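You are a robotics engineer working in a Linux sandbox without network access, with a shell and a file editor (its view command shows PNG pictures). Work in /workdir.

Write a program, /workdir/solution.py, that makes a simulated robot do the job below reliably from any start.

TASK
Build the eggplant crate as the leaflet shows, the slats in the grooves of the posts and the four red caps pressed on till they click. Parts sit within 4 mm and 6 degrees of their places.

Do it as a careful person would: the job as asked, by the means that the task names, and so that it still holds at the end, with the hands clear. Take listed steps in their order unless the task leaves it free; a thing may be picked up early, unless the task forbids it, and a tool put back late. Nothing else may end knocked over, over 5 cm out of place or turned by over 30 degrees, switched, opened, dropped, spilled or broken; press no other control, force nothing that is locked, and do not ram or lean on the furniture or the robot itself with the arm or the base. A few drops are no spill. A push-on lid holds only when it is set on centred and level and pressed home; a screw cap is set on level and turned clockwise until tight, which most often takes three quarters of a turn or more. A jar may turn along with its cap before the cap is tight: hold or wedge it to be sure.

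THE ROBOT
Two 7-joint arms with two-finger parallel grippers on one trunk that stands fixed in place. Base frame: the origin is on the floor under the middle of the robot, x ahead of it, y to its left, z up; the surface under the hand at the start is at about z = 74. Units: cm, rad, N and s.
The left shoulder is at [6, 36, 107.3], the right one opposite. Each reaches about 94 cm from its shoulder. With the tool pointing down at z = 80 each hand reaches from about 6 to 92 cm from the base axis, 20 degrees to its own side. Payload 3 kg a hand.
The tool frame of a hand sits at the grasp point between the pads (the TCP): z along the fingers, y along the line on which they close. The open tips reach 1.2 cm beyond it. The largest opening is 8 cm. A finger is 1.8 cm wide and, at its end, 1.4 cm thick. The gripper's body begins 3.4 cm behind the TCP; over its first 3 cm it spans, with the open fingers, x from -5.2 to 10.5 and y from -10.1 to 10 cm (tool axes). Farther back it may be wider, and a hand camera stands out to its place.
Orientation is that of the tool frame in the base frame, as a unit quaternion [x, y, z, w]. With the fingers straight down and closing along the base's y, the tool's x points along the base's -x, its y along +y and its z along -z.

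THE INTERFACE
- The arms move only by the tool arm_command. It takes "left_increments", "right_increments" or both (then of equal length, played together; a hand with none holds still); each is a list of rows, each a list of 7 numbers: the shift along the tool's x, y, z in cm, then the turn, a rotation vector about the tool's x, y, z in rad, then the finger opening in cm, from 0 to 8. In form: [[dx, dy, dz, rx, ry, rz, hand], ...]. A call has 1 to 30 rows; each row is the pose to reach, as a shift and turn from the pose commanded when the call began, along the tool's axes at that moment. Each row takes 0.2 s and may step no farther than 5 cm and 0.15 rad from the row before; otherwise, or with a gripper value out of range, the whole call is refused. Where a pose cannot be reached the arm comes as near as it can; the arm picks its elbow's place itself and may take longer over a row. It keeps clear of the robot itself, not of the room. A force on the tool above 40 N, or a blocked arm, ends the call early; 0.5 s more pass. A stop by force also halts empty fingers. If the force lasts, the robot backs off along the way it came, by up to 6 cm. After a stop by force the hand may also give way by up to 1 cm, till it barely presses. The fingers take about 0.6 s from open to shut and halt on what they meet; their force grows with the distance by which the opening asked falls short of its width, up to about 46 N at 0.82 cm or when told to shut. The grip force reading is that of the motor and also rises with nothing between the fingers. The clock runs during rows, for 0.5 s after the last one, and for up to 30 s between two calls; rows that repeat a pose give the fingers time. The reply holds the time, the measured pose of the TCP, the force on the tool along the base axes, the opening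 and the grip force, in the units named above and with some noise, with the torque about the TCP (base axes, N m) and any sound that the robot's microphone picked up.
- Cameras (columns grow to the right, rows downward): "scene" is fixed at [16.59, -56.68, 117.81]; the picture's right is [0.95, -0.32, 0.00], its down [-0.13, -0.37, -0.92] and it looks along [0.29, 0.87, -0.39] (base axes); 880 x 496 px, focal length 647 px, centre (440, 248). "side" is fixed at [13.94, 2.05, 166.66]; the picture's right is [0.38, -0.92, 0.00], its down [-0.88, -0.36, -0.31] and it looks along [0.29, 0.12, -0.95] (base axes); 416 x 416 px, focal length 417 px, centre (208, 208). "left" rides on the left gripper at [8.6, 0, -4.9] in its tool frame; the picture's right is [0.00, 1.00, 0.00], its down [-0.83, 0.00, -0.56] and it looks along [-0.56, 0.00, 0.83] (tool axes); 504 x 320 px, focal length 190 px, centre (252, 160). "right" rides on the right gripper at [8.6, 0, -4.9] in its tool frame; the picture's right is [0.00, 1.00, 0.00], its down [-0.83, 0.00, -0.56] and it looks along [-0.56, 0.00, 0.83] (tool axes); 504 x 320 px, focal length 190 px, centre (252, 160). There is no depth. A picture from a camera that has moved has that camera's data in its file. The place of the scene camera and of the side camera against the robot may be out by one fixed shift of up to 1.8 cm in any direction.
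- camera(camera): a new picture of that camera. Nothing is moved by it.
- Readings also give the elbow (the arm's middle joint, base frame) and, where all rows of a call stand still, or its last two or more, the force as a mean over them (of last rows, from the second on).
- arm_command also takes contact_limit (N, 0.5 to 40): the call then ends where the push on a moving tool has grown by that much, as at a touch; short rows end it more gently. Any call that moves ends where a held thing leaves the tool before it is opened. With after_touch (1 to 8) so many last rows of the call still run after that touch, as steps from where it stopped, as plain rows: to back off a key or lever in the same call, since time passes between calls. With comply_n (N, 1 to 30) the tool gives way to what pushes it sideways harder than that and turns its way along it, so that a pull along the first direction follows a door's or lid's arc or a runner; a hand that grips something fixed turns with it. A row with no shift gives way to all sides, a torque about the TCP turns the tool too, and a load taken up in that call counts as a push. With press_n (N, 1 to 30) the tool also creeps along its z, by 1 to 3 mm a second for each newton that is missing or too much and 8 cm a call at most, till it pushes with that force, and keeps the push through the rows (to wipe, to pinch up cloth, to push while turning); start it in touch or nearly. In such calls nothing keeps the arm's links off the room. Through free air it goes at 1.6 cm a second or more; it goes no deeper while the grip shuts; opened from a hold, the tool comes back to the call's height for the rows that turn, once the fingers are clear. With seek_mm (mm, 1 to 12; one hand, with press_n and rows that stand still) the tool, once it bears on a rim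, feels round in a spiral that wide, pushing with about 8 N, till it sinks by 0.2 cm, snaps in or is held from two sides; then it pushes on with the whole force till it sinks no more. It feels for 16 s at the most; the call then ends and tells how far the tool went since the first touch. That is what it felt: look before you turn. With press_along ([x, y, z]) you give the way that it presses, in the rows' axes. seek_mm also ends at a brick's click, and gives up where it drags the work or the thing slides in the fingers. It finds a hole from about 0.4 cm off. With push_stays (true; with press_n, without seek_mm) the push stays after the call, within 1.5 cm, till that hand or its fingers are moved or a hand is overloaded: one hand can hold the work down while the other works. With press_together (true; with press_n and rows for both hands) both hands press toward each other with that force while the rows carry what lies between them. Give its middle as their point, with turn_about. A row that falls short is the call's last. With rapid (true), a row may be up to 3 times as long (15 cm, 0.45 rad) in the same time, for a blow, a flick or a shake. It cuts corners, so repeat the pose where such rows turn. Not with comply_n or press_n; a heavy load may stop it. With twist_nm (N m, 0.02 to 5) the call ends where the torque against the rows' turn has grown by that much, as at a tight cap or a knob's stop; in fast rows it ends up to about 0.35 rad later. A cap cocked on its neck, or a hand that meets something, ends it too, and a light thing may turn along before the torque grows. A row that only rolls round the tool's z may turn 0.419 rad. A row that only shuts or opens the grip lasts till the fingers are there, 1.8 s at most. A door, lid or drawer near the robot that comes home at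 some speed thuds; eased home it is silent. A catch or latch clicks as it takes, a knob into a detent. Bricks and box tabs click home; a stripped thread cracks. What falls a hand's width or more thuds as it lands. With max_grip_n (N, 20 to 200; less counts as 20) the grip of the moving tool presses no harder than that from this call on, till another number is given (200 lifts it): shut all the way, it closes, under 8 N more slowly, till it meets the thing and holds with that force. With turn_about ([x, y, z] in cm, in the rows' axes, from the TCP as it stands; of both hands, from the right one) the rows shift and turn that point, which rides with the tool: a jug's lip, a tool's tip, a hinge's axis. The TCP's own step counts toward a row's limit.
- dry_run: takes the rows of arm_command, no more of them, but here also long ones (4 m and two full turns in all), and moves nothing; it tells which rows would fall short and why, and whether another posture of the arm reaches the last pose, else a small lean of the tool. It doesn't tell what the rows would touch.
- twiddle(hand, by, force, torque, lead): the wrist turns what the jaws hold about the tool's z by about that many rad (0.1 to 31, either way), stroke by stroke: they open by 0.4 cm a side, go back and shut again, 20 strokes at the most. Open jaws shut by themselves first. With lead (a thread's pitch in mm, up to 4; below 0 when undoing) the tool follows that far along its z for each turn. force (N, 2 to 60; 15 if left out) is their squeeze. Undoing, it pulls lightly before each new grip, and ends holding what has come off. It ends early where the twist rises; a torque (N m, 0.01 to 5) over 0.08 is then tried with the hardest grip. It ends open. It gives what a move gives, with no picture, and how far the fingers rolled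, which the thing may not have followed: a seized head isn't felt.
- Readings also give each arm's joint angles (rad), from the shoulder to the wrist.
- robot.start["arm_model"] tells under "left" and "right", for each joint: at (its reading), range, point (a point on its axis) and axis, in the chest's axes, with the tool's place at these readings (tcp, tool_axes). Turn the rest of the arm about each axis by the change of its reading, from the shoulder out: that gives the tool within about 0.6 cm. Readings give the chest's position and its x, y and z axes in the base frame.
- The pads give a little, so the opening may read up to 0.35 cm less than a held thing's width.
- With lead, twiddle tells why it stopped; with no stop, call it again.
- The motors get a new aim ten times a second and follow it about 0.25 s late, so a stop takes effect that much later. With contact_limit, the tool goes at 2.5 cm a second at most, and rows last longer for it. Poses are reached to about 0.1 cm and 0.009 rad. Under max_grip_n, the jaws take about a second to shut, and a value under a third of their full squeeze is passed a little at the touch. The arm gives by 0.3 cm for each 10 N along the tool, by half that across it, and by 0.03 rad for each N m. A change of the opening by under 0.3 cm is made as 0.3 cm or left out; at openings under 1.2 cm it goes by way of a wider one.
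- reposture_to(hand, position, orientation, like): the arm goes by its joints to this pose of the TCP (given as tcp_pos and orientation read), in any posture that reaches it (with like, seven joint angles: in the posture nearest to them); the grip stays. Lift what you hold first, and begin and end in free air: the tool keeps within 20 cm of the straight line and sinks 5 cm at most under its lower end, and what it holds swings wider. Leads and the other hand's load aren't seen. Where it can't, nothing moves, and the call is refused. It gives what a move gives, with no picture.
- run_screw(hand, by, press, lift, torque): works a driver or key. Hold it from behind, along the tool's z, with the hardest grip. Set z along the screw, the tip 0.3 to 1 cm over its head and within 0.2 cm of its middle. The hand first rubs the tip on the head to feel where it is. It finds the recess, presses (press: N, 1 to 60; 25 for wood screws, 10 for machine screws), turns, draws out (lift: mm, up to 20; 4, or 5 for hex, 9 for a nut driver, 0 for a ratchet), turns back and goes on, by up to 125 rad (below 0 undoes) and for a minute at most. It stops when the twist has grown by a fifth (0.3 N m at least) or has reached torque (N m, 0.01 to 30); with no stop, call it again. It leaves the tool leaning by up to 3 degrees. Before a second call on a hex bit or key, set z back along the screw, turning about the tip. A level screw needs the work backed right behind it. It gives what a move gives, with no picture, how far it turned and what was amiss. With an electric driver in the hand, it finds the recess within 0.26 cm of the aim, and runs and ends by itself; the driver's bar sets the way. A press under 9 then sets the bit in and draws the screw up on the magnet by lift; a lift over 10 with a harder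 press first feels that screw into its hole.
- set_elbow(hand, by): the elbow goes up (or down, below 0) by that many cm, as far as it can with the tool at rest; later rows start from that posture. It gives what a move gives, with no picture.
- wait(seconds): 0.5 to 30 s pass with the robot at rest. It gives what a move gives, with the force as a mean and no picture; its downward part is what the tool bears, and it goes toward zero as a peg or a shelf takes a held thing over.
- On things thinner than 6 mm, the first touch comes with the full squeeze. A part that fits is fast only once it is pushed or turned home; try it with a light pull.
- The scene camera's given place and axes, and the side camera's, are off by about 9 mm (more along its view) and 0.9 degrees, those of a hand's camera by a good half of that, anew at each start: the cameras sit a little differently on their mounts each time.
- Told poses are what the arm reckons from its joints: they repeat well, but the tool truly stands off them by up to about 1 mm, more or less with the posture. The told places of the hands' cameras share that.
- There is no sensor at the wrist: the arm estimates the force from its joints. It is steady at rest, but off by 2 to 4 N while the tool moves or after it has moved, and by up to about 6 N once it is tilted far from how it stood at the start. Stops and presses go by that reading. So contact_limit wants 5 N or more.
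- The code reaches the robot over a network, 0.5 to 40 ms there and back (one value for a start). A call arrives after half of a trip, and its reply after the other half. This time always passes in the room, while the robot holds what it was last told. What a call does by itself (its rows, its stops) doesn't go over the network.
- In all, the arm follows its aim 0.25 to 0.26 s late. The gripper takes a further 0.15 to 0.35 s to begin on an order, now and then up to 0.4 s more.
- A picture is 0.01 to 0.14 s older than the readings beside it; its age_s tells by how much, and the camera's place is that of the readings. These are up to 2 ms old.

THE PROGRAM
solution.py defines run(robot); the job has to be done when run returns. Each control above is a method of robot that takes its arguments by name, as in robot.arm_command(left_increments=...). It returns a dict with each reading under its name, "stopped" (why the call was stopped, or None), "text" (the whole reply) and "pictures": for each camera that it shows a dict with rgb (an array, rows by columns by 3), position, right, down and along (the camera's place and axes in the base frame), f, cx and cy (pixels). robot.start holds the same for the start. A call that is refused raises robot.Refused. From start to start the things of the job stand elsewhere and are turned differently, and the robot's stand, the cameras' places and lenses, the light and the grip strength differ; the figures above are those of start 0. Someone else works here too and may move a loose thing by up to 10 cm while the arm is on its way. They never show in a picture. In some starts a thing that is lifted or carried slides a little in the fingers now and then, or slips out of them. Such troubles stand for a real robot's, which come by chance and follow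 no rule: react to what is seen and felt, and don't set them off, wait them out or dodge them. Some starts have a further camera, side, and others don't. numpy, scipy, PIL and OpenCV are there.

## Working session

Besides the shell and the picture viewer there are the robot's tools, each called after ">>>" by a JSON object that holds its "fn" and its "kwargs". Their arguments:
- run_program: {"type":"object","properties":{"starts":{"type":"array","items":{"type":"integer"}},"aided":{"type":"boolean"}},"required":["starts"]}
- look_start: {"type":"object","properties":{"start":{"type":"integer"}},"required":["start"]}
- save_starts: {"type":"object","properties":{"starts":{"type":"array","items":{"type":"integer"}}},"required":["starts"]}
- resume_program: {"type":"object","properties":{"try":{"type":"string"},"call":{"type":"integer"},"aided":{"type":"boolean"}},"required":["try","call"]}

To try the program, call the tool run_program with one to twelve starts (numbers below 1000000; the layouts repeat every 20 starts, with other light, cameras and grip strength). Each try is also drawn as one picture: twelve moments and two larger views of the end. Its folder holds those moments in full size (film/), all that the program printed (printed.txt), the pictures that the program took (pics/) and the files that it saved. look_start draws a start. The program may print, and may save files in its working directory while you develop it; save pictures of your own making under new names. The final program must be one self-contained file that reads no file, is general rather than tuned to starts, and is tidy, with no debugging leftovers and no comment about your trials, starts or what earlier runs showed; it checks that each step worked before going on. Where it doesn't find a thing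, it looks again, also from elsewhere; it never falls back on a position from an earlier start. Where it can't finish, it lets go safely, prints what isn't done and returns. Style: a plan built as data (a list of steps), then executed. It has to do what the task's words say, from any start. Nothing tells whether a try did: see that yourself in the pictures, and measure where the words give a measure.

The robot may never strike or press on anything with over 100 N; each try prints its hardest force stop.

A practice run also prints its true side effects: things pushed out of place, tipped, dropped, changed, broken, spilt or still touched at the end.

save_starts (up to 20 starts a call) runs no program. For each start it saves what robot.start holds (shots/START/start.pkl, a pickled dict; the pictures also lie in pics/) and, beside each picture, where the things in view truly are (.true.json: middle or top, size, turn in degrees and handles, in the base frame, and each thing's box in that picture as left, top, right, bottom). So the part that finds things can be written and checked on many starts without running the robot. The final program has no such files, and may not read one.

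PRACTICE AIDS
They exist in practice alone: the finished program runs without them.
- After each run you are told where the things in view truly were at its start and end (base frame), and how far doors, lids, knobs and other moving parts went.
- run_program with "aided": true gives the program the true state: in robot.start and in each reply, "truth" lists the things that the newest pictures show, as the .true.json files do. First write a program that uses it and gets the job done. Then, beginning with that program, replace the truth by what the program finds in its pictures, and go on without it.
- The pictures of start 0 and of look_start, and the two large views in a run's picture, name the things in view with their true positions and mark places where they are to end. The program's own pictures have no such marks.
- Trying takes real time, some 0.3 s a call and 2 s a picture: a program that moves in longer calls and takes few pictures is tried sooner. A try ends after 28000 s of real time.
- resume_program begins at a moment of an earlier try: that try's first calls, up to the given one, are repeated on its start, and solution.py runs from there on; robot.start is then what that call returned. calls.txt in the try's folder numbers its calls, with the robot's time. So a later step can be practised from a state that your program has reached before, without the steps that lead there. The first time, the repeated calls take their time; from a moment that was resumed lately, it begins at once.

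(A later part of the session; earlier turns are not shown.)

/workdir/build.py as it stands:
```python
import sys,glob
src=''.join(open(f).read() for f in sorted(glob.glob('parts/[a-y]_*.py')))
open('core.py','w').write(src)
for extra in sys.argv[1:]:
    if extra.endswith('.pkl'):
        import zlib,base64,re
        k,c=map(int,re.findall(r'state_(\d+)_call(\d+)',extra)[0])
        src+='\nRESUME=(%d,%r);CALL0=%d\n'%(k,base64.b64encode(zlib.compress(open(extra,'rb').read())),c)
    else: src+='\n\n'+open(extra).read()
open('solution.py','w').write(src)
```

```bash
cd /workdir; cat parts/c_vision.py; cat hooks.py; cat sm.sh; cat dev.py
```

```text
# ------------------------------------------------------------------ seeing

class Lens:
    """How a camera truly sits against its told place."""

    def __init__(self):
        self.error = np.eye(4)


class View:
    """A picture from a hand's camera."""

    def __init__(self, picture, lens, opening, other_hand=None):
        self.lens, self.slack = lens, np.eye(4)
        self.rgb = np.asarray(picture['rgb'], np.float32)
        self.soft = cv2.GaussianBlur(self.rgb, (0, 0), 0.7)
        self.focal, self.centre = picture['f'], np.array([picture['cx'], picture['cy']]) - 0.5
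        self.limit = np.array(self.rgb.shape[1::-1]) - (4, 12)
        axes = Rotation.from_matrix(np.array([picture['right'], picture['down'], picture['along']], float).T).as_matrix()
        self.told = frame(axes, picture['position'])
        self.tool = self.told @ inv(MOUNT)
        self.fingers = Thing('fingers', self.tool, finger_shape(round(opening, 1)))
        self.hands = [self.fingers, other_hand] if other_hand else [self.fingers]

    @property
    def pose(self):
        return self.told @ self.lens.error @ self.slack

    def project(self, points):
        q = apply(inv(self.pose), points)
        return self.centre + self.focal * q[..., :2] / np.maximum(q[..., 2:], 1e-3)

    def shows(self, pixels):
        return (pixels > 3).all(-1) & (pixels < self.limit).all(-1)

    def on_level(self, pixels, z):
        """Where the rays through these pixels meet the level plane at z."""
        flat = (np.asarray(pixels, float) - self.centre) / self.focal
        rays = np.concatenate([flat, np.ones_like(flat[..., :1])], -1) @ self.pose[:3, :3].T
        return self.pose[:3, 3] + rays * (z - self.pose[2, 3]) / np.minimum(rays[..., 2:], -1e-3)

    def mask(self, thing):
        """1 where the thing is in the picture."""
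        mask = np.zeros(self.rgb.shape[:2], np.float32)
        for piece in thing.shape.pieces:
            corners = self.project(apply(thing.pose, piece)).clip(-4000, 4000).round().astype(np.int32)
            cv2.fillConvexPoly(mask, cv2.convexHull(corners), 1)
        return mask

    def covered(self, points, scenery):
        """Which of the points lie behind the hands or behind things of the scenery."""
        hidden = np.zeros(len(points), bool)
        for thing in [*self.hands, *scenery]:
            back = inv(thing.pose)
            grown = 0.12 if thing in self.hands else -0.002
            hidden |= thing.shape.hides(apply(back, self.pose[:3, 3]), apply(back, points), grown)
        return hidden


def sample(image, pixels):
    grid = pixels.reshape(-1, pixels.shape[-2], 2).astype(np.float32)
    found = cv2.remap(image, grid, None, cv2.INTER_CUBIC, borderMode=cv2.BORDER_REPLICATE)
    return found.reshape(pixels.shape[:-1] + image.shape[2:])


class Edges:
    """The edges of a thing that a view should show, and the nearest edges that it does show."""

    def __init__(self, view, thing, scenery):
        self.view, self.thing, shape = view, thing, thing.shape
        to_camera = inv(view.pose) @ thing.pose
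        to_eye = inv(to_camera)[:3, 3] - shape.points
        facing_a, facing_b = (to_eye * shape.face_a).sum(1), (to_eye * shape.face_b).sum(1)
        world, q = apply(thing.pose, shape.points), apply(to_camera, shape.points)
        pixels = view.project(world)
        index = np.flatnonzero((np.maximum(facing_a, facing_b) > 0) & (q[:, 2] > 1.5) & view.shows(pixels) & (world[:, 2] > TABLE - 1))
        index = index[~view.covered(world[index], {*scenery, thing})]
        q, tangent = q[index], shape.tangents[index] @ to_camera[:3, :3].T
        along = view.focal * (tangent[:, :2] - q[:, :2] / q[:, 2:] * tangent[:, 2:]) / q[:, 2:]
        self.index, self.pixels, self.scale = index, pixels[index], np.linalg.norm(along, axis=1)
        self.normals = unit(along)[:, ::-1] * (-1, 1)
        self.outline = (facing_a * facing_b)[index] < 0
        self.length = shape.step[index] * self.scale
        self.offset = self.weight = self.strength = np.zeros(len(index))

    def slopes(self, reach):
        """Steps of half a pixel across the edges, and how steeply the colour changes at the inner ones."""
        across = np.arange(-reach - 1.5, reach + 1.51, 0.5)
        line = self.pixels[:, None] + across[:, None] * self.normals[:, None]
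        along = (self.normals[:, ::-1] * (1, -1))[:, None]
        profile = sum(sample(self.view.soft, line + k * along) for k in (-1, 0, 1)) / 3
        return across, np.linalg.norm(profile[:, 2:] - profile[:, :-2], axis=2)

    def search(self, reach):
        """Looks across each edge, up to reach pixels far, for the likeliest step in colour."""
        if len(self.index) == 0:
            return self
        across, slope = self.slopes(reach)
        peak = (slope[:, 1:-1] >= slope[:, :-2]) & (slope[:, 1:-1] > slope[:, 2:])
        merit = np.where(peak, np.minimum(slope[:, 1:-1], 25) * np.exp(-0.5 * (across[2:-2] / (0.6 * reach)) ** 2), 0)
        rows, best = np.arange(len(merit)), merit.argmax(1) + 1
        before, top, after = slope[rows, best - 1], slope[rows, best], slope[rows, best + 1]
        self.offset = across[best + 1] + 0.5 * np.clip(0.5 * (before - after) / np.minimum(before - 2 * top + after, -1e-6), -0.5, 0.5)
        self.strength = np.where(merit.max(1) > 0, top, 0)
        self.weight = np.minimum(self.length / 3, 1) * np.clip((self.strength - 3) / 10, 0, 1) * self.distinct()
        return self

    def distinct(self):
        """Less than 1 where an edge runs too near another one, or its own end, to be placed well."""
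        shape, factor = self.thing.shape, np.ones(len(self.index))
        i, j = cKDTree(self.pixels).query_pairs(4.0, output_type='ndarray').T
        edge, gap = shape.edge[self.index], abs(((self.pixels[i] - self.pixels[j]) * self.normals[i]).sum(1))
        crowded = (edge[i] != edge[j]) & (abs((self.normals[i] * self.normals[j]).sum(1)) > 0.9) & (gap > 0.3) & (gap < 2.5)
        factor[np.r_[i[crowded], j[crowded]]] = 0.15
        return np.where(shape.from_end[self.index] * self.scale < 1.5, 0.3, 1) * factor


def sweep(all_edges, far):
    """Shifts the edges together in the picture, by up to far pixels, to where they meet the most steps in colour."""
    all_edges = [edges for edges in all_edges if len(edges.index)]
    shifts = np.mgrid[-far:far + 1, -far:far + 1].reshape(2, -1).T
    merit = np.zeros(len(shifts))
    for edges in all_edges:
        slope = gaussian_filter1d(np.minimum(edges.slopes(int(1.5 * far))[1], 15), 2, axis=1)
        columns = np.round(2 * edges.normals @ shifts.T).astype(int) + slope.shape[1] // 2
        merit += edges.length @ np.take_along_axis(slope, columns, 1)
    best = shifts[(merit * (1 - 0.05 * (shifts ** 2).sum(1) / far ** 2)).argmax()]
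    for edges in all_edges:
        edges.pixels = edges.pixels + best


def support(views, things, scenery, creases=False):
    """The share of the things' outline that the views bear out, and its length in pixels."""
    met = whole = 0.0
    for view, thing in itertools.product(views, things):
        edges = Edges(view, thing, scenery).search(2)
        length = edges.length * (edges.outline | creases)
        met += (length * np.clip((edges.strength - 2) / 4, 0, 1) * np.clip(1.6 - abs(edges.offset), 0, 1)).sum()
        whole += length.sum()
    return met / max(whole, 1e-6), whole


class Group:
    """Things that are fitted as one rigid body. play: its likely shift (cm) and turn (rad) about the pivot."""

    def __init__(self, things, play, pivot=None):
        self.things, self.play = list(things), play
        self.pivot = self.origin = self.things[0].pose if pivot is None else pivot

    def move_to(self, pivot):
        change, self.pivot = pivot @ inv(self.pivot), pivot
        for thing in self.things:
            thing.pose = change @ thing.pose


STANDING = (2, 2, 0.02, 0.001, 0.001, 0.3)
LENS_PLAY = (0.5, 0.5, 0.5, 0.015, 0.015, 0.015)
ARM_PLAY = (0.04, 0.04, 0.04, 0.0007, 0.0007, 0.0007)
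RIGID = (1e-6,) * 6


def fit(views, groups, scenery, reaches=(4, 3, 2, 2), lens=None, far=0):
    """Moves the groups, and the lens if one is given, till their edges lie on those in the views, at first up to far pixels off."""
    count = len(groups)
    slack_play = ARM_PLAY if len(views) > 1 else RIGID
    stiffness = np.concatenate([g.play for g in groups] + [LENS_PLAY if lens else RIGID] + [slack_play] * len(views)) ** -2.0
    scenery = {*scenery, *(thing for group in groups for thing in group.things)}
    for round_, reach in enumerate(reaches):
        seen = []
        for (k, view), (i, group) in itertools.product(enumerate(views), enumerate(groups)):
            all_edges = [Edges(view, thing, scenery) for thing in group.things]
            if far and round_ < 2:
                sweep(all_edges, far)
            seen += [(k, i, edges.search(reach)) for edges in all_edges]
        for again in range(4):
            now = [inv(g.origin) @ g.pivot for g in groups] + [lens.error if lens else np.eye(4)] + [v.slack for v in views]
            normal, pull = np.diag(stiffness), -stiffness * np.concatenate([untwist(T) for T in now])
            for k, i, edges in seen:
                if len(edges.index) < 3:
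                    continue
                view, n = edges.view, edges.normals
                p = apply(inv(groups[i].pivot) @ edges.thing.pose, edges.thing.shape.points[edges.index])
                to_camera = inv(view.pose) @ groups[i].pivot
                q = apply(to_camera, p)
                miss = ((edges.pixels - view.centre - view.focal * q[:, :2] / q[:, 2:]) * n).sum(1) + edges.offset
                by_point = view.focal / q[:, 2:] * np.c_[n, -(n * q[:, :2]).sum(1) / q[:, 2]]
                by_shift, by_camera = by_point @ to_camera[:3, :3], -np.c_[by_point, np.cross(q, by_point)]
                slopes = np.c_[by_shift, np.cross(p, by_shift), by_camera, by_camera]
                weight = edges.weight / (1 + ((miss if again else edges.offset) / (0.2 * reach)) ** 2) ** 2
                columns = (6 * np.array([[i], [count], [count + 1 + k]]) + np.arange(6)).ravel()
                normal[np.ix_(columns, columns)] += slopes.T @ (slopes * weight[:, None])
                pull[columns] += slopes.T @ (weight * miss)
            steps = np.linalg.solve(normal, pull).reshape(-1, 6)
            for group, step in zip(groups, steps):
                group.move_to(group.pivot @ twist(step))
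            if lens:
                lens.error = lens.error @ twist(steps[count])
            for view, step in zip(views, steps[count + 1:]):
                view.slack = view.slack @ twist(step)


def ramp(value, low, high):
    return np.clip((value - low) / (high - low), 0, 1)


def colours(view):
    """Per pixel, from 0 to 1, how much it looks like each of the materials."""
    light = np.log(view.soft + 10)
    bright, warm, green = light.mean(2), light[..., 0] - light[..., 2], light[..., 1] - light[..., ::2].mean(2)
    table = ramp(warm, -0.05, -0.15) * ramp(green, 0.35, 0.25)
    bright = bright - np.median(bright[table > 0.5] if (table > 0.5).any() else bright)
    red = ramp(warm, 0.45, 0.6) * ramp(green, -0.08, -0.18)
    wood = ramp(warm, 0.05, 0.25) * ramp(green, 0.45, 0.3) * (1 - red)
    return {'table': table, 'red': red, 'wood': wood, 'pale': wood * ramp(bright, -0.8, 0.3), 'dark': wood * ramp(bright, 0.2, -0.2),
            'green': ramp(green, 0.3, 0.45) * ramp(warm, -0.35, -0.2), 'paper': ramp(bright, 0.1, 0.3) * ramp(abs(warm), 0.3, 0.2)}


def ring(x0, x1, y0, y1, width=1.2):
    return [(x0 - width, x0, y0, y1), (x1, x1 + width, y0, y1), (x0, x1, y0 - width, y0), (x0, x1, y1, y1 + width)]


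def strips(length, places, width=0.7):
    return [(-length / 2, length / 2, y - width / 2, y + width / 2) for y in places]


def slat_rack_look(length, slots):
    top, between = RACK_BED + SLAT_HEIGHT - 0.4, [y + d for y in slots for d in (-1.0, 1.0)]
    beyond = [(a * (length / 2 + 0.4), a * (length / 2 + 1.6), y - 0.35, y + 0.35) for a in SIGNS for y in slots]
    return [('pale', top, 1.5, strips(length, slots)), ('pale', top, -1.0, strips(length, between)), ('pale', top, -0.5, beyond)]


# How the things look from above: (material, height, weight, rectangles x0, x1, y0, y1).
LOOKS = {
    'floor': [('pale', DECK, 1.6, [(-10.9, 10.9, -7.6, 7.6)]), ('pale', DECK, -0.8, ring(-10.9, 10.9, -7.6, 7.6)),
              ('pale', DECK, -0.8, strips(16, (-2.6, 2.6), 0.5) +
               [(a * 9.0, a * 10.0, b * 5.7, b * 6.7) for a in SIGNS for b in SIGNS])],
    'long rack': slat_rack_look(LONG, rack_slots(4)),
    'short rack': slat_rack_look(SHORT, rack_slots(5)[:4]) + [('green', 7.5, 0.5, strips(SHORT, rack_slots(5)[4:]))],
    'post rack': [('dark', 0.5, 1, [(-8, 2.25, -10.7, 10.7)]), ('wood', 0.5, -1, ring(-8, 2.25, -10.7, 10.7)),
                  ('wood', 11.0, 0.5, strips(2.4, (8.1, 2.7, -2.7, -8.1), 2.4))],
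    'leaflet': [('paper', 0.6, 1, [(0, 1.0, -20.9, 20.9)]), ('table', 0.6, 0.7, [(-1.2, -0.2, -20.9, 20.9)]),
                ('paper', 0.6, -0.3, [(0, 1.0, 21.2, 23), (0, 1.0, -23, -21.2)])],
}


class Overhead:
    """Views redrawn as seen from straight above, for searching the whole table."""
    CELL = 0.25

    def __init__(self, views, area=(15, 100, -30, 75)):
        self.views, self.colours, self.maps = views, [colours(view) for view in views], {}
        self.grid = np.dstack(np.meshgrid(np.arange(*area[:2], self.CELL), np.arange(*area[2:], self.CELL)))

    def map(self, material, height):
        if (material, height) not in self.maps:
            points, total, count = np.dstack([self.grid, np.full(self.grid.shape[:2], TABLE + height)]), 0, 1e-6
            for view, colour in zip(self.views, self.colours):
                pixels = view.project(points)
                seen = view.shows(pixels) * (sample(view.mask(view.fingers), pixels) < 0.5)
                total, count = total + seen * sample(colour[material], pixels), count + seen
            self.maps[material, height] = (total / count).astype(np.float32)
        return self.maps[material, height]

    def wall(self, beyond):
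        """The table's left edge, where the wall stands, as a line (normal x, normal y, distance) past y = beyond."""
        table, y, best = self.map('table', 0), self.grid[:, 0, 1], (0.0, np.array([0, 1.0, self.grid[-1, 0, 1]]))
        fall = np.maximum(np.roll(table, 2, axis=0) - np.roll(table, -2, axis=0), 0)[:, abs(self.grid[0, :, 0] - 60) < 22]
        for slope in np.arange(-0.2, 0.2, 0.005):
            shear = np.float32([[1, 0, 0], [-slope, 1, slope * fall.shape[1] / 2]])
            merit = cv2.warpAffine(fall, shear, fall.shape[::-1]).mean(1) * (y > beyond) * (y < y[-4])
            if merit.max() > best[0]:
                near = merit * (abs(y - y[merit.argmax()]) < 0.8)
                best = merit.max(), np.array([-slope, 1, near @ y / near.sum() - slope * 60]) / np.hypot(slope, 1)
        return best[1]

    def search(self, look, allowed=True, count=3):
        """The likeliest places of a standing thing with this look, as (merit, pose)."""
        half = int(max(np.hypot(r[i], r[j]) for *_, rectangles in look for r in rectangles for i in (0, 1) for j in (2, 3)) / self.CELL) + 2
        kernels = {}
        for material, height, weight, rectangles in look:
            layer = np.zeros((2 * half + 1, 2 * half + 1), np.float32)
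            for rectangle in rectangles:
                x0, x1, y0, y1 = np.round(np.array(rectangle) / self.CELL).astype(int) + half
                layer[min(y0, y1):max(y0, y1) + 1, min(x0, x1):max(x0, x1) + 1] = 1
            kernels[material, height] = kernels.get((material, height), 0) + weight * layer / layer.sum()
        best, best_yaw = np.full(self.grid.shape[:2], -1.0), np.zeros(self.grid.shape[:2])
        for yaw in range(0, 360, 3):
            turning = cv2.getRotationMatrix2D((half, half), -yaw, 1)
            merit = sum(cv2.filter2D(self.map(*key), -1, cv2.warpAffine(kernel, turning, kernel.shape), borderType=cv2.BORDER_CONSTANT)
                        for key, kernel in kernels.items())
            best_yaw, best = np.where(merit > best, yaw, best_yaw), np.maximum(merit, best)
        best, found = np.where(allowed, best, -1), []
        for _ in range(count):
            cell = np.unravel_index(best.argmax(), best.shape)
            found.append((best[cell], upright(*self.grid[cell], TABLE, best_yaw[cell])))
            best[np.linalg.norm(self.grid - self.grid[cell], axis=2) < 2.5] = -1
        return found
# ---- development hooks
import pickle, time, traceback, io, zlib
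LOG=open('log.txt','w')
def say(*a):
    print(*a,file=LOG,flush=True)
def P(T): 
    a=Rotation.from_matrix(T[:3,:3]).as_euler('ZYX',degrees=True)
    return '(%.2f %.2f %.2f|%.1f %.1f %.1f)'%(*T[:3,3],*a)
def D(T):
    d=untwist(T);return '[%.2f %.2f %.2f|%.1f %.1f %.1f]'%(*d[:3],*np.degrees(d[3:]))
class Recorder:
    def __init__(s,robot): s.robot=robot;s.start=robot.start;s.tape=[];s.Refused=getattr(robot,'Refused',Exception)
    def __getattr__(s,name):
        def call(**kw):
            r=getattr(s.robot,name)(**kw);s.tape.append((name,kw,r));return r
        return call
REC=[None]
_move=Arm.move
def move(self,poses,opening=None,**kw):
    ok=_move(self,poses,opening,**kw);r=self.reply;s=self.side
    extra=[l for l in r['text'].split('\n') if not l.startswith(('left_','right_','chest','clock','left joints','right joints','hardest','stops so','truth'))]
    say('  #%d %s'%(len(REC[0].tape),s[0]),np.round(self.coordinates(self.pose),2).tolist(),'err',np.round(self.pose[:3,3]-poses[-1][:3,3],2).tolist(),'w',self.width,'F',r.get(s+'_mean force',r[s+'_ft_force']),'ey %.0f'%r[s+'_elbow'][1],kw or '',' | '.join(extra)[:400])
    return ok
Arm.move=move
_fit=fit
def fit(views,groups,scenery,reaches=(4,3,2,2),lens=None,far=0):
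    _fit(views,groups,scenery,reaches,lens,far)
    if QUIET[0]: return
    for g in groups:
        say('     fit #%d'%len(REC[0].tape),g.things[0].kind,len(g.things),'v%d'%len(views),P(g.things[0].pose),'d',D(inv(g.origin)@g.pivot),'sup %.2f %.0f'%support(views,g.things,scenery),'lens '+D(lens.error) if lens else '')
QUIET=[False]
_best=Job.best_of
def best_of(self,views,thing,poses,*a,**k):
    QUIET[0]=True;r=_best(self,views,thing,poses,*a,**k);QUIET[0]=False
    say('     best',thing[0].kind,P(thing[0].pose),'d',D(inv(poses[0])@thing[0].pose),'%.2f'%r);return r
Job.best_of=best_of
_choose=Job.choose
def choose(self,parts,seat):
    t=time.time();r=_choose(self,parts,seat)
    if r[1] is None: say('   choose: none');return r
    g=r[2];say('   choose %.1f'%r[0],r[1].kind,P(r[1].pose),'grip',P(frame(g.tool[:3,:3]@DOWN,g.tool[:3,3])),'open',g.opening,'%.1fs'%(time.time()-t));return r
Job.choose=choose
def wrap_step(name):
    f=getattr(Job,name)
    def g(self,*a,**k):
        say('==',name,*[getattr(x,'name',getattr(x,'kind','')) for x in a],'#%d'%len(REC[0].tape),'t %.0f'%(time.time()-T0));JOB[0]=self
        n=[i for i,s in enumerate(PLAN0) if s[0]==name and s==(name,*a)]
        if n and n[0] not in STEP: STEP.append(n[0]);dump_state(self,('/tmp/' if type(REC[0].robot).__name__=='Fake' else '')+'state_%02d_call%d.pkl'%(n[0],len(REC[0].tape)+CALL0))
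        try: return f(self,*a,**k)
        except Trouble as e: say('!! Trouble in',name,e);raise
    setattr(Job,name,g)
STEP=[];CALL0=0;RESUME=None
class PK(pickle.Pickler):
    def persistent_id(s,o):
        if isinstance(o,type) and o.__name__ in ('Thing','Arm','Lens','Job','Seat','Group'): return ('c',o.__name__)
        if isinstance(o,Shape): return ('s',[k for k in SHAPES if SHAPES[k] is o][0])
        if isinstance(o,Recorder): return ('r',0)
        if isinstance(o,View): return ('n',0)
class UP_(pickle.Unpickler):
    def persistent_load(s,p): return globals()[p[1]] if p[0]=='c' else SHAPES[p[1]] if p[0]=='s' else REC[0] if p[0]=='r' else None
def dump_state(job,name):
    with open(name,'wb') as f: PK(f).dump(job)
def load_state(name):
    with open(name,'rb') as f: return UP_(f).load()
NAMES={'floor':'crate floor','post':'corner post','cap':'corner cap'}
_look=Arm.look
def look(self):
    v=_look(self);r=REC[0].tape[-1][2];j=JOB[0];tr=r.get('truth') if isinstance(r,dict) else None
    if j:
        T=j.things();SNAPS[len(REC[0].tape)]=dict(side=self.side,lens=self.lens.error.copy(),width=self.width,hold=j.left.hold.copy(),load=T.index(j.left.load) if j.left.load else None,other=(self.other.pose,self.other.width),things=[(t.kind,t.pose.copy()) for t in T],wall=j.wall)
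    if tr and j and any(t.kind=='cap' for t in j.parts):
        out=[]
        for t in (tr['things'] if isinstance(tr,dict) else tr):
            c=[x for x in j.things() if NAMES.get(x.kind,x.kind)==t['name']]
            if not c: continue
            x=min(c,key=lambda x:np.linalg.norm(x.middle-t['centre']));d=np.array(t['centre'])-x.middle
            if x is j.left.load and self is j.left: out.append('LOAD d%s tilt %s/%.1f'%(np.round(d@v.tool[:3,:3],2).tolist(),t['tilt'],lean_of(x.pose)))
            elif np.linalg.norm(d)>0.45 and x not in (j.left.load,j.right.load) and all(np.linalg.norm(np.subtract(t['centre'],o))>0.5 for o in TOLD): TOLD.append(t['centre']);out.append('OFF %s %s d%s tilt %s'%(t['name'],t['centre'],d.round(1).tolist(),t['tilt']))
        if out: say('     truth #%d'%len(REC[0].tape),'; '.join(out))
    return v
Arm.look=look
SNAPS={};TOLD=[];PLAN0=list(PLAN);NEW={};JOB=[None];T0=time.time()
for n in {s[0] for s in PLAN}|{'take_stock','shift_rack','shift_divider','slide'}: wrap_step(n)
_run=run
def run(robot):
    REC[0]=rec=Recorder(robot)
    if RESUME:
        import base64
        job=UP_(io.BytesIO(zlib.decompress(base64.b64decode(RESUME[1])))).load();del PLAN[:RESUME[0]]
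        Job.__init__=lambda self,robot: self.__dict__.update({**NEW,**job.__dict__})
    try: _run(rec)
    except Exception as e:
        say(traceback.format_exc());print('FAILED',repr(e)[:200])
    finally:
        if type(robot).__name__!='Fake':
            def lean(r): return {**r,'pictures':{c:{k:v for k,v in p.items() if k!='rgb'} for c,p in r['pictures'].items()}} if isinstance(r,dict) and r.get('pictures') else r
            with open('tape.pkl','wb') as f: pickle.dump((lean(robot.start),[(n,k,lean(r)) for n,k,r in rec.tape]),f)
            with open('snaps.pkl','wb') as f: pickle.dump(SNAPS,f)
        print('time %.0f'%(time.time()-T0))
#!/bin/bash
# sm.sh RUNGLOB : the notable lines of each log
for d in runs/$1*; do echo "## $d $(grep -c '^==' $d/log.txt) steps, last: $(grep '^==' $d/log.txt | tail -1)"; awk '/^==/{s=$0} /!!|OFF|stopped|sound|click|thud|Error|choose: none/{if(s!=p)print s; p=s; print}' $d/log.txt | sed -E 's/, /,/g; s/ err \[[^]]*\]//; s/; the commanded pose.*one//; s/ ey [-0-9]+//' | cut -c1-${3:-170} | head -${2:-25}; done
from core import *
import pickle,glob,time
def overlay(view, things, zoom=3, crop=None, scenery=None):
    im = cv2.resize(view.rgb, None, fx=zoom, fy=zoom, interpolation=cv2.INTER_CUBIC).clip(0, 255).astype(np.uint8)
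    for t in things:
        e=Edges(view,t,scenery or things)
        for p, oo in zip(e.pixels, e.outline):
            u = ((p + 0.5) * zoom - 0.5) * 16
            cv2.circle(im, (int(u[0]), int(u[1])), 10, (255, 0, 255) if oo else (0, 255, 255), -1, cv2.LINE_AA, 4)
    if crop is not None:
        x0,y0,x1,y1=[int(c*zoom) for c in crop]; im=im[max(y0,0):y1,max(x0,0):x1]
    return im
def save(im,name='v/a.png'): cv2.imwrite(name, np.clip(im,0,255).astype(np.uint8)[..., ::-1])
def tile(ims,cols):
    h=max(i.shape[0] for i in ims);w=max(i.shape[1] for i in ims)
    ims=[np.pad(i,((0,h-i.shape[0]),(0,w-i.shape[1]),(0,0))) for i in ims]
    ims+=[ims[0]*0]*(-len(ims)%cols)
    return np.vstack([np.hstack(ims[k:k+cols]) for k in range(0,len(ims),cols)])
def edge_report(views,things,scenery,minn=15,key=None):
    acc={}
    for v in views:
      for t in things:
        m=Edges(v,t,scenery).search(3)
        if len(m.index)<3: continue
        M=inv(v.pose)@t.pose;p=t.shape.points[m.index];q=apply(M,p);n=m.normals
        b=(v.focal/q[:,2:]*np.c_[n,-(n*q[:,:2]).sum(1)/q[:,2]])@M[:3,:3]
        for e in np.unique(t.shape.edge[m.index]):
            s=t.shape.edge[m.index]==e
            A=acc.setdefault((t.kind,e),[t.shape,[],[],[]]);A[1].append(b[s]);A[2].append(m.offset[s]);A[3].append(m.weight[s])
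    for (kind,e),(sh,b,r,w) in acc.items():
        b,r,w=np.vstack(b),np.concatenate(r),np.concatenate(w)
        if w.sum()<minn: continue
        x=np.zeros(3)
        for c in (2,1,0.6,0.6,0.6):
            ww=w/(1+((r-b@x)/c)**2)**2
            H=b.T@(b*ww[:,None]);x=np.linalg.solve(H+np.eye(3)*30,b.T@(ww*r))
        sd=np.sqrt(np.diag(np.linalg.inv(H+np.eye(3)*30)))
        P=sh.points[sh.edge==e];mid=P.mean(0);ax=np.argmax(abs(sh.tangents[sh.edge==e][0]))
        if key and not key(mid,ax,x): continue
        print(kind,' '.join('%s=%.2f%+.2f%s'%('xyz'[a],mid[a],x[a],'?' if sd[a]>0.03 else '') if a!=ax else '(%.1f)'%mid[a] for a in range(3)),'n',int(w.sum()))

import json
from PIL import Image
import os
class Run:
    def __init__(s,d):
        s.d=d=glob.glob('runs/'+d+'*')[0];s.start,s.tape=pickle.load(open(d+'/tape.pkl','rb'))
        s.snaps=pickle.load(open(d+'/snaps.pkl','rb')) if os.path.exists(d+'/snaps.pkl') else {}
        files=sorted((f for f in glob.glob(d+'/pics/*.png') if not os.path.basename(f).startswith('000_')),key=lambda f:int(os.path.basename(f).split('_')[0]))
        s.calls=[k+1 for k,t in enumerate(s.tape) if t[0]=='camera'];s.files=dict(zip(s.calls,files[-len(s.calls):]))
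    def view(s,k,lens=None):
        n=s.snaps.get(k,{});side=s.tape[k-1][1]['camera']
        p=dict(s.tape[k-1][2]['pictures'][side]);p['rgb']=np.array(Image.open(s.files[k]).convert('RGB'))
        if lens is None: lens=Lens();lens.error=n.get('lens',np.eye(4))
        v=View(p,lens,n.get('width',8),Thing('hand',n['other'][0],hand_shape(round(n['other'][1],1))) if 'other' in n else None);v.truth=s.tape[k-1][2].get('truth');v.things=[Thing(*t) for t in n.get('things',[])]
        v.load=v.things[n['load']] if n.get('load') is not None else None;v.hold=n.get('hold');v.k=k
        return v
def P(T):
    return '(%.2f %.2f %.2f|%.1f %.1f %.1f)'%(*T[:3,3],*Rotation.from_matrix(T[:3,:3]).as_euler('ZYX',degrees=True))
def D(T):
    d=untwist(T);return '[%.2f %.2f %.2f|%.1f %.1f %.1f]'%(*d[:3],*np.degrees(d[3:]))
```

```bash
cd /workdir; python build.py hooks.py; wc solution.py
```

```text
 1357  7919 68142 solution.py
```

>>> {"fn": "run_program", "kwargs": {"starts": [7,8,9], "aided": true}}

```text
start 7: the program ran to its end; ended at 116 s after 49 calls; force stops 0; side effects: none; picture: runs/013_start7/film.png
truly, at the start (base frame, cm): crate floor middle [52.2, 19.3, 75.6], turned 178.0 degrees; corner post middle [36.5, 23.8, 80.1], turned -90.0 degrees; corner post middle [36.5, 18.4, 80.1], turned 0.0 degrees; corner post middle [36.5, 13.0, 80.1], turned -90.0 degrees; corner post middle [36.5, 7.6, 80.1], turned -180.0 degrees; long slat middle [43.8, 42.2, 77.0], turned -1.0 degrees; short slat middle [51.4, -2.0, 77.0], turned -2.0 degrees; long slat middle [43.7, 38.8, 77.0], turned -1.0 degrees; short slat middle [51.3, -5.4, 77.0], turned -2.0 degrees; long slat middle [43.7, 35.4, 77.0], turned -1.0 degrees; short slat middle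 [51.2, -8.8, 77.0], turned -2.0 degrees; long slat middle [43.6, 32.0, 77.0], turned -1.0 degrees; short slat middle [51.1, -12.2, 77.0], turned -2.0 degrees; divider middle [51.0, -15.6, 78.9], turned -2.0 degrees; corner cap middle [32.4, 48.1, 74.8], turned -174.0 degrees; corner cap middle [30.6, 34.7, 74.8], turned -12.0 degrees
truly, at the end (base frame, cm): crate floor middle [52.1, 19.3, 75.6], turned 178.0 degrees; corner post middle [36.5, 23.8, 80.1], turned -90.0 degrees; corner post middle [36.5, 18.4, 80.1], turned 0.0 degrees; corner post middle [42.4, 13.4, 80.0], turned -1.0 degrees; corner post middle [36.5, 7.6, 80.1], turned -180.0 degrees; long slat middle [43.8, 42.2, 77.0], turned -1.0 degrees; short slat middle [51.4, -2.0, 77.0], turned -2.0 degrees; long slat middle [43.7, 38.8, 77.0], turned -1.0 degrees; short slat middle [51.3, -5.4, 77.0], turned -2.0 degrees; long slat middle [43.7, 35.4, 77.0], turned -1.0 degrees; short slat middle [51.2, -8.8, 77.0], turned -2.0 degrees; long slat middle [43.6, 32.0, 77.0], turned -1.0 degrees; short slat middle [51.1, -12.2, 77.0], turned -2.0 degrees; divider middle [51.0, -15.6, 78.9], turned -2.0 degrees; corner cap middle [32.4, 48.1, 74.8], turned -174.0 degrees; corner cap middle [30.6, 34.7, 74.8], turned -12.0 degrees
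FAILED Trouble('the right hand stopped on its way: None')
time 106

start 8: the program ran to its end; ended at 721 s after 331 calls; force stops 0; side effects: none; picture: runs/013_start8/film.png
truly, at the start (base frame, cm): crate floor middle [72.6, 14.5, 75.6], turned -88.0 degrees; corner post middle [56.0, 23.9, 80.1], turned -94.0 degrees; corner post middle [55.6, 18.6, 80.1], turned -4.0 degrees; corner post middle [55.3, 13.2, 80.1], turned -94.0 degrees; corner post middle [55.0, 7.8, 80.1], turned 176.0 degrees; long slat middle [65.8, 41.4, 77.0], turned 1.0 degrees; short slat middle [74.8, -0.6, 77.0], turned -7.0 degrees; long slat middle [65.9, 38.0, 77.0], turned 1.0 degrees; short slat middle [74.4, -4.0, 77.0], turned -7.0 degrees; long slat middle [65.9, 34.6, 77.0], turned 1.0 degrees; short slat middle [74.0, -7.4, 77.0], turned -7.0 degrees; long slat middle [66.0, 31.2, 77.0], turned 1.0 degrees; short slat middle [73.6, -10.8, 77.0], turned -7.0 degrees; divider middle [73.2, -14.1, 78.9], turned -7.0 degrees; corner cap middle [76.6, 48.4, 74.8], turned -167.0 degrees; corner cap middle [50.5, 6.9, 75.2], turned 98.0 degrees
truly, at the end (base frame, cm): crate floor middle [72.7, 14.4, 75.6], turned -88.0 degrees; corner post middle [66.3, 23.7, 80.0], turned -88.0 degrees; corner post middle [66.9, 4.7, 80.0], turned 1.0 degrees; corner post middle [79.2, 5.0, 80.0], turned 92.0 degrees; corner post middle [78.7, 24.0, 80.0], turned -178.0 degrees; long slat middle [66.6, 14.2, 78.0], turned -88.0 degrees; short slat middle [72.5, 23.9, 78.0], turned 1.0 degrees; long slat middle [66.5, 14.1, 82.4], turned -88.0 degrees; short slat middle [73.1, 4.8, 78.0], turned 2.0 degrees; long slat middle [79.0, 14.5, 82.4], turned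 -88.0 degrees; short slat middle [72.5, 23.8, 82.4], turned 1.0 degrees; long slat middle [79.0, 14.5, 78.0], turned 91.0 degrees; short slat middle [73.1, 4.8, 82.4], turned 2.0 degrees; divider middle [72.6, 14.4, 79.9], turned 2.0 degrees; corner cap middle [76.6, 48.4, 74.8], turned -167.0 degrees; corner cap middle [66.3, 23.7, 85.6], turned 92.0 degrees
FAILED Trouble('no cap can be taken')
time 712

start 9: the program ran to its end; ended at 775 s after 357 calls; force stops 0; side effects: none; picture: runs/013_start9/film.png
truly, at the start (base frame, cm): crate floor middle [69.6, 24.8, 75.6], turned -97.0 degrees; corner post middle [52.1, 33.5, 80.1], turned -90.0 degrees; corner post middle [52.2, 28.1, 80.1], turned 0.0 degrees; corner post middle [52.2, 22.7, 80.1], turned -90.0 degrees; corner post middle [52.3, 17.3, 80.1], turned -180.0 degrees; long slat middle [60.0, 55.5, 77.0], turned 7.0 degrees; short slat middle [56.7, 9.7, 77.0], turned 0.0 degrees; long slat middle [60.4, 52.1, 77.0], turned 7.0 degrees; short slat middle [56.7, 6.3, 77.0], turned 0.0 degrees; long slat middle [60.8, 48.7, 77.0], turned 7.0 degrees; short slat middle [56.7, 2.9, 77.0], turned 0.0 degrees; long slat middle [61.2, 45.4, 77.0], turned 7.0 degrees; short slat middle [56.7, -0.5, 77.0], turned 0.0 degrees; divider middle [56.7, -3.9, 78.9], turned 0.0 degrees; corner cap middle [44.6, 46.4, 74.8], turned 55.0 degrees; corner cap middle [45.1, 32.4, 75.2], turned 38.0 degrees
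truly, at the end (base frame, cm): crate floor middle [69.6, 25.0, 75.6], turned -98.0 degrees; corner post middle [74.5, 14.7, 80.0], turned 82.0 degrees; corner post middle [62.2, 16.4, 80.0], turned -8.0 degrees; corner post middle [64.8, 35.2, 80.0], turned -97.0 degrees; corner post middle [77.1, 33.6, 80.0], turned 172.0 degrees; long slat middle [75.8, 24.1, 82.4], turned -98.0 degrees; short slat middle [70.9, 34.4, 78.0], turned -8.0 degrees; long slat middle [63.5, 25.8, 82.4], turned -98.0 degrees; short slat middle [68.5, 15.5, 78.0], turned -7.0 degrees; long slat middle [63.4, 25.8, 78.0], turned 82.0 degrees; short slat middle [68.4, 15.6, 82.4], turned -8.0 degrees; long slat middle [75.8, 24.1, 78.0], turned -98.0 degrees; short slat middle [70.9, 34.4, 82.4], turned -8.0 degrees; divider middle [69.5, 25.0, 79.9], turned -8.0 degrees; corner cap middle [64.8, 35.2, 85.6], turned 83.0 degrees; corner cap middle [77.1, 33.6, 85.6], turned 82.0 degrees
FAILED Trouble('the cap is not where it was')
time 743
```

```bash
cd /workdir; ./sm.sh 013 30 220; tail -30 runs/013_start7/log.txt | cut -c1-330
```

```text
## runs/013_start7 4 steps, last: == take_stock #47 t 104
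== fit_part ('post',-1,-1) #30 t 72
  #42 l [42.36,13.4,84.28,-1.51,9.53,-0.13] w 2.41 F [-1.14,-0.92,1.96] {'contact_limit': 7} stopped in row 11 (left hand): the force on the tool changed by as much as was asked; the commanded pose now lies on the row's 
== fit_part ('post',-1,1) #46 t 102
!! Trouble in fit_part the right hand stopped on its way: None
== take_stock #47 t 104
!! Trouble in take_stock the right hand stopped on its way: None
    raise Trouble(f'the {self.side} hand stopped on its way: {self.reply["stopped"]}')
<run_path>.Trouble: the right hand stopped on its way: None
    raise Trouble(f'the {self.side} hand stopped on its way: {self.reply["stopped"]}')
<run_path>.Trouble: the right hand stopped on its way: None
## runs/013_start8 31 steps, last: == fit_part ('cap', 1, 1) #331 t 712
== fit_part ('short slat',-1,1) #197 t 415
   choose: none
== shift_divider  ('short slat',-1,1) #197 t 415
   choose: none
== slide short rack  #197 t 418
   choose: none
!! Trouble in fit_part no short slat can be taken
== fit_part ('short slat',-1,1) #211 t 440
   choose: none
== shift_divider  ('short slat',-1,1) #211 t 441
   choose: none
== fit_part ('cap',1,1) #320 t 702
   choose: none
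!! Trouble in fit_part no cap can be taken
== fit_part ('cap',1,1) #326 t 709
   choose: none
!! Trouble in fit_part no cap can be taken
== fit_part ('cap',1,1) #331 t 712
   choose: none
!! Trouble in fit_part no cap can be taken
## runs/013_start9 28 steps, last: == fit_part ('cap', 1, 1) #354 t 740
== fit_part ('long slat',1,1) #187 t 392
   choose: none
== fit_part ('short slat',-1,1) #212 t 442
   choose: none
== fit_part ('cap',1,1) #335 t 714
!! Trouble in fit_part the cap is not where it was
== fit_part ('cap',1,1) #345 t 729
!! Trouble in fit_part the cap is not where it was
== fit_part ('cap',1,1) #354 t 740
!! Trouble in fit_part the cap is not where it was
    ~~~~~~~~~~~~~^^
  File "solution.py", line 939, in withdraw
    self.right.travel(PARKED, self.relief(), 8, 100)
    ~~~~~~~~~~~~~~~~~^^^^^^^^^^^^^^^^^^^^^^^^^^^^^^^
  File "solution.py", line 760, in travel
    raise Trouble(f'the {self.side} hand stopped on its way: {self.reply["stopped"]}')
<run_path>.Trouble: the right hand stopped on its way: None

During handling of the above exception, another exception occurred:

Traceback (most recent call last):
  File "solution.py", line 1349, in run
    try: _run(rec)
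         ~~~~^^^^^
  File "solution.py", line 1256, in run
    job.take_stock()
    ~~~~~~~~~~~~~~^^
  File "solution.py", line 1307, in g
    try: return f(self,*a,**k)
                ~^^^^^^^^^^^^^
  File "solution.py", line 1225, in take_stock
    self.withdraw()
    ~~~~~~~~~~~~~^^
  File "solution.py", line 939, in withdraw
    self.right.travel(PARKED, self.relief(), 8, 100)
    ~~~~~~~~~~~~~~~~~^^^^^^^^^^^^^^^^^^^^^^^^^^^^^^^
  File "solution.py", line 760, in travel
    raise Trouble(f'the {self.side} hand stopped on its way: {self.reply["stopped"]}')
<run_path>.Trouble: the right hand stopped on its way: None
```

View /workdir/runs/013_start9/film.png

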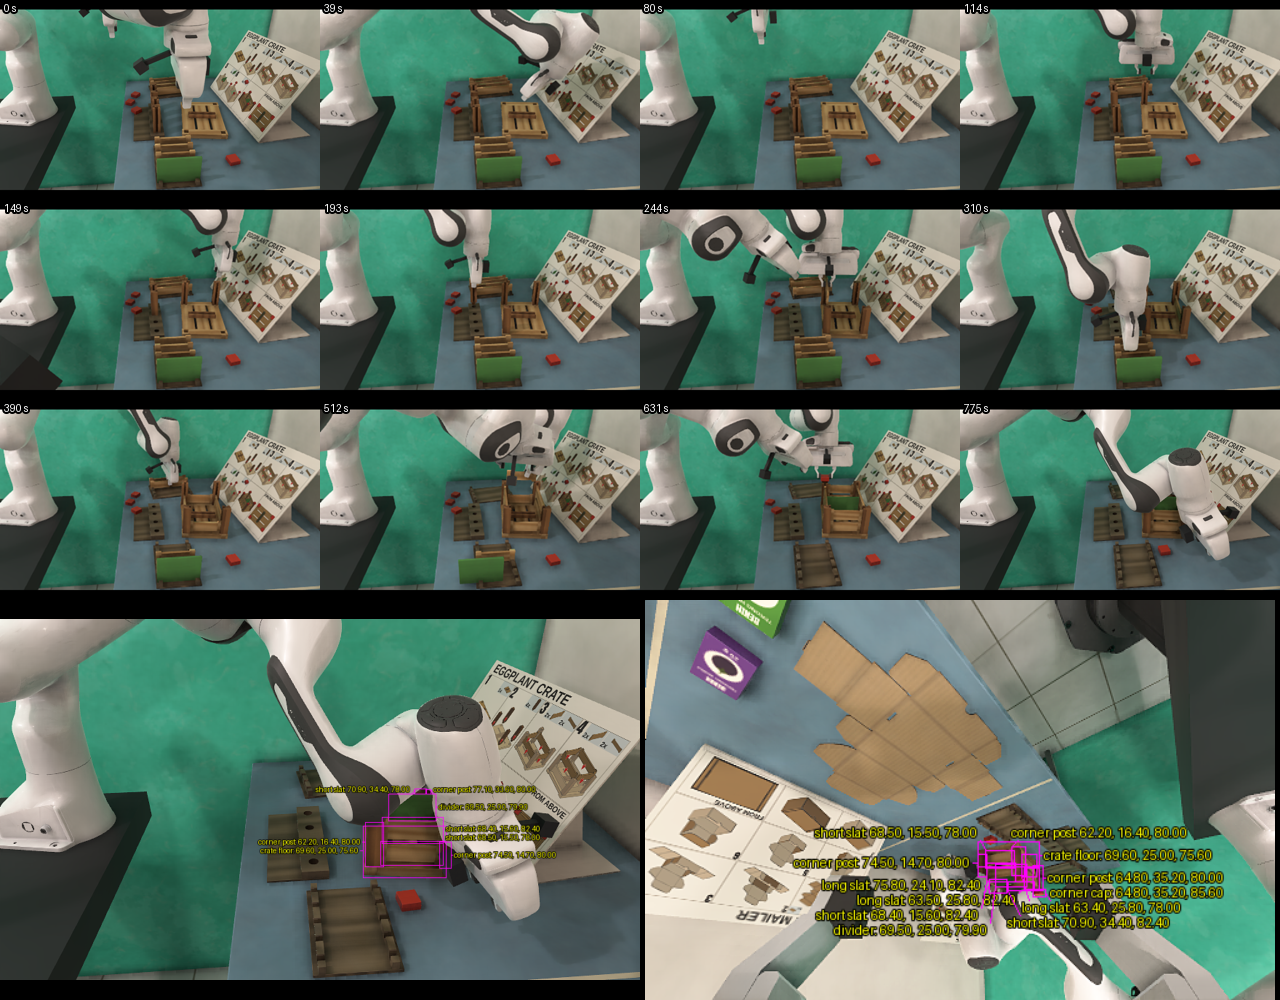

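```bash
cd /workdir; grep -n -A40 "== fit_part ('post', -1, -1)" runs/013_start7/log.txt | cut -c1-420 | head -36
```

```text
45:== fit_part ('post', -1, -1) #30 t 72
46-   choose 0.7 post (36.49 12.94 75.91|-89.5 -0.1 0.1) grip (0.00 0.00 8.44|0.0 10.0 0.0) open 4.0 0.4s
47-  #31 l [36.46, 12.88, 89.37, -89.26, 9.98, 0.15] err [-0.01, -0.07, 0.02] w 4.0 F [0.16, -0.97, -0.85] ey 32  
48-     fit #32 post rack 5 v1 (36.54 15.63 73.97|0.0 -0.1 -0.0) d [-0.01 -0.04 0.01|-0.0 -0.0 -0.1] sup 0.86 1317 
49-     best post (36.47 12.89 75.92|-90.2 -0.1 0.1) d [0.01 -0.00 0.00|0.0 -0.0 -0.6] 0.84
50-  #33 l [36.48, 12.9, 84.39, -90.31, 9.99, 0.22] err [-0.02, -0.09, 0.06] w 4.0 F [0.81, -0.66, -1.61] ey 30 {'contact_limit': 8} 
51-  #34 l [36.5, 12.95, 84.39, -90.31, 9.99, 0.22] err [-0.0, -0.04, 0.06] w 2.41 F [1.06, -0.49, -1.29] ey 30  
52-  #35 l [36.52, 12.98, 86.83, -90.39, 9.98, 0.21] err [0.02, -0.01, 0.0] w 2.41 F [0.03, -0.53, -1.54] ey 31  
53-  #36 l [42.5, 13.29, 86.96, -1.96, 9.98, -0.06] err [0.03, -0.04, 0.0] w 2.41 F [0.0, -0.05, -1.27] ey 31  
54-  #38 r [35.68, 1.56, 90.87, 59.86, -35.01, 0.14] err [-0.06, -0.02, -0.01] w 8.0 F [-1.75, -0.42, -1.89] ey -27  
55-     truth #39 LOAD d[-0.04, 0.02, -0.11] tilt 0/0.2
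56-     fit #40 floor 1 v1 (52.17 19.23 74.00|-1.8 -0.1 -0.0) d [0.01 0.00 -0.00|-0.0 -0.0 -0.0] sup 0.96 671 
57-     fit #40 floor 1 v1 (52.17 19.23 74.00|-1.8 -0.1 -0.0) d [-0.00 0.00 -0.00|0.0 -0.0 0.0] sup 0.76 428 lens [-0.16 0.34 -0.06|-0.1 -0.2 0.3]
58-     best post (42.44 13.27 78.53|-1.8 0.2 -0.0) d [-0.02 -0.02 0.03|-0.0 0.4 0.0] 0.90
59-  #41 l [42.55, 13.32, 86.02, -1.95, 9.99, 0.06] err [0.08, -0.09, 0.01] w 2.41 F [-0.66, -1.63, -0.49] ey 30  
60-  #42 l [42.36, 13.4, 84.28, -1.51, 9.53, -0.13] err [-0.0, -0.05, 0.07] w 2.41 F [-1.14, -0.92, 1.96] ey 30 {'contact_limit': 7} stopped in row 11 (left hand): the force on the tool changed by as much as was asked; the commanded pose now lies on the row's line, as far along as the tool got
61-  #43 l [42.36, 13.4, 84.28, -1.51, 9.53, -0.13] err [0.0, 0.0, 0.0] w 3.6 F [-1.04, -0.83, 0.26] ey 30  
62-  #44 l [42.34, 13.44, 90.3, -1.51, 9.53, -0.13] err [-0.02, 0.04, 0.02] w 3.6 F [-1.99, 0.08, -0.91] ey 32  
63-     fit #46 floor 1 v2 (52.11 19.24 74.00|-1.9 -0.1 -0.0) d [-0.06 0.01 -0.00|-0.0 -0.0 -0.1] sup 0.84 1264 
64-     best post (42.40 13.34 75.85|-1.7 -0.1 -0.2) d [-0.08 -0.00 0.07|-0.2 -0.0 0.1] 0.82
65-     best post (42.41 13.37 75.78|-1.8 -0.0 -0.0) d [0.01 -0.01 0.00|0.0 0.0 0.2] 0.83
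66-== fit_part ('post', -1, 1) #46 t 102
67-   choose 0.4 post (36.49 23.72 75.92|-89.8 -0.1 0.1) grip (0.00 0.00 8.49|0.0 15.0 0.0) open 4.0 0.3s
68-  #47 r [47.82, -20.04, 101.88, 56.8, -30.5, -0.42] err [11.82, 23.96, -4.12] w 8.0 F [-1.0, 0.0, -0.5] ey -46  right hand out of reach, approached as far as the arm can: row 14 (row 14: joint 5, 6 at its end (1 is at the shoulder); short by 1.1 cm and 0.052 rad)
69-!! Trouble in fit_part the right hand stopped on its way: None
70-== take_stock #47 t 104
71-  #48 l [42.34, 13.41, 100.03, -1.51, 9.53, -0.13] err [-0.02, 0.01, 0.03] w 3.6 F [-0.93, 0.14, -2.52] ey 34  
72-  #49 r [46.95, -21.73, 102.03, 56.21, -30.15, -0.62] err [10.95, 22.27, -3.97] w 8.0 F [-2.1, -0.5, -1.0] ey -47  right hand out of reach, approached as far as the arm can: row 1 (row 1: joint 5, 6, 7 at its end (1 is at the shoulder); short by 2.0 cm and 0.017 rad)
73-!! Trouble in take_stock the right hand stopped on its way: None
74-Traceback (most recent call last):
75-  File "solution.py", line 1251, in run
76-    getattr(job, name)(*arguments)
77-    ~~~~~~~~~~~~~~~~~~^^^^^^^^^^^^
78-  File "solution.py", line 1307, in g
79-    try: return f(self,*a,**k)
80-                ~^^^^^^^^^^^^^
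```

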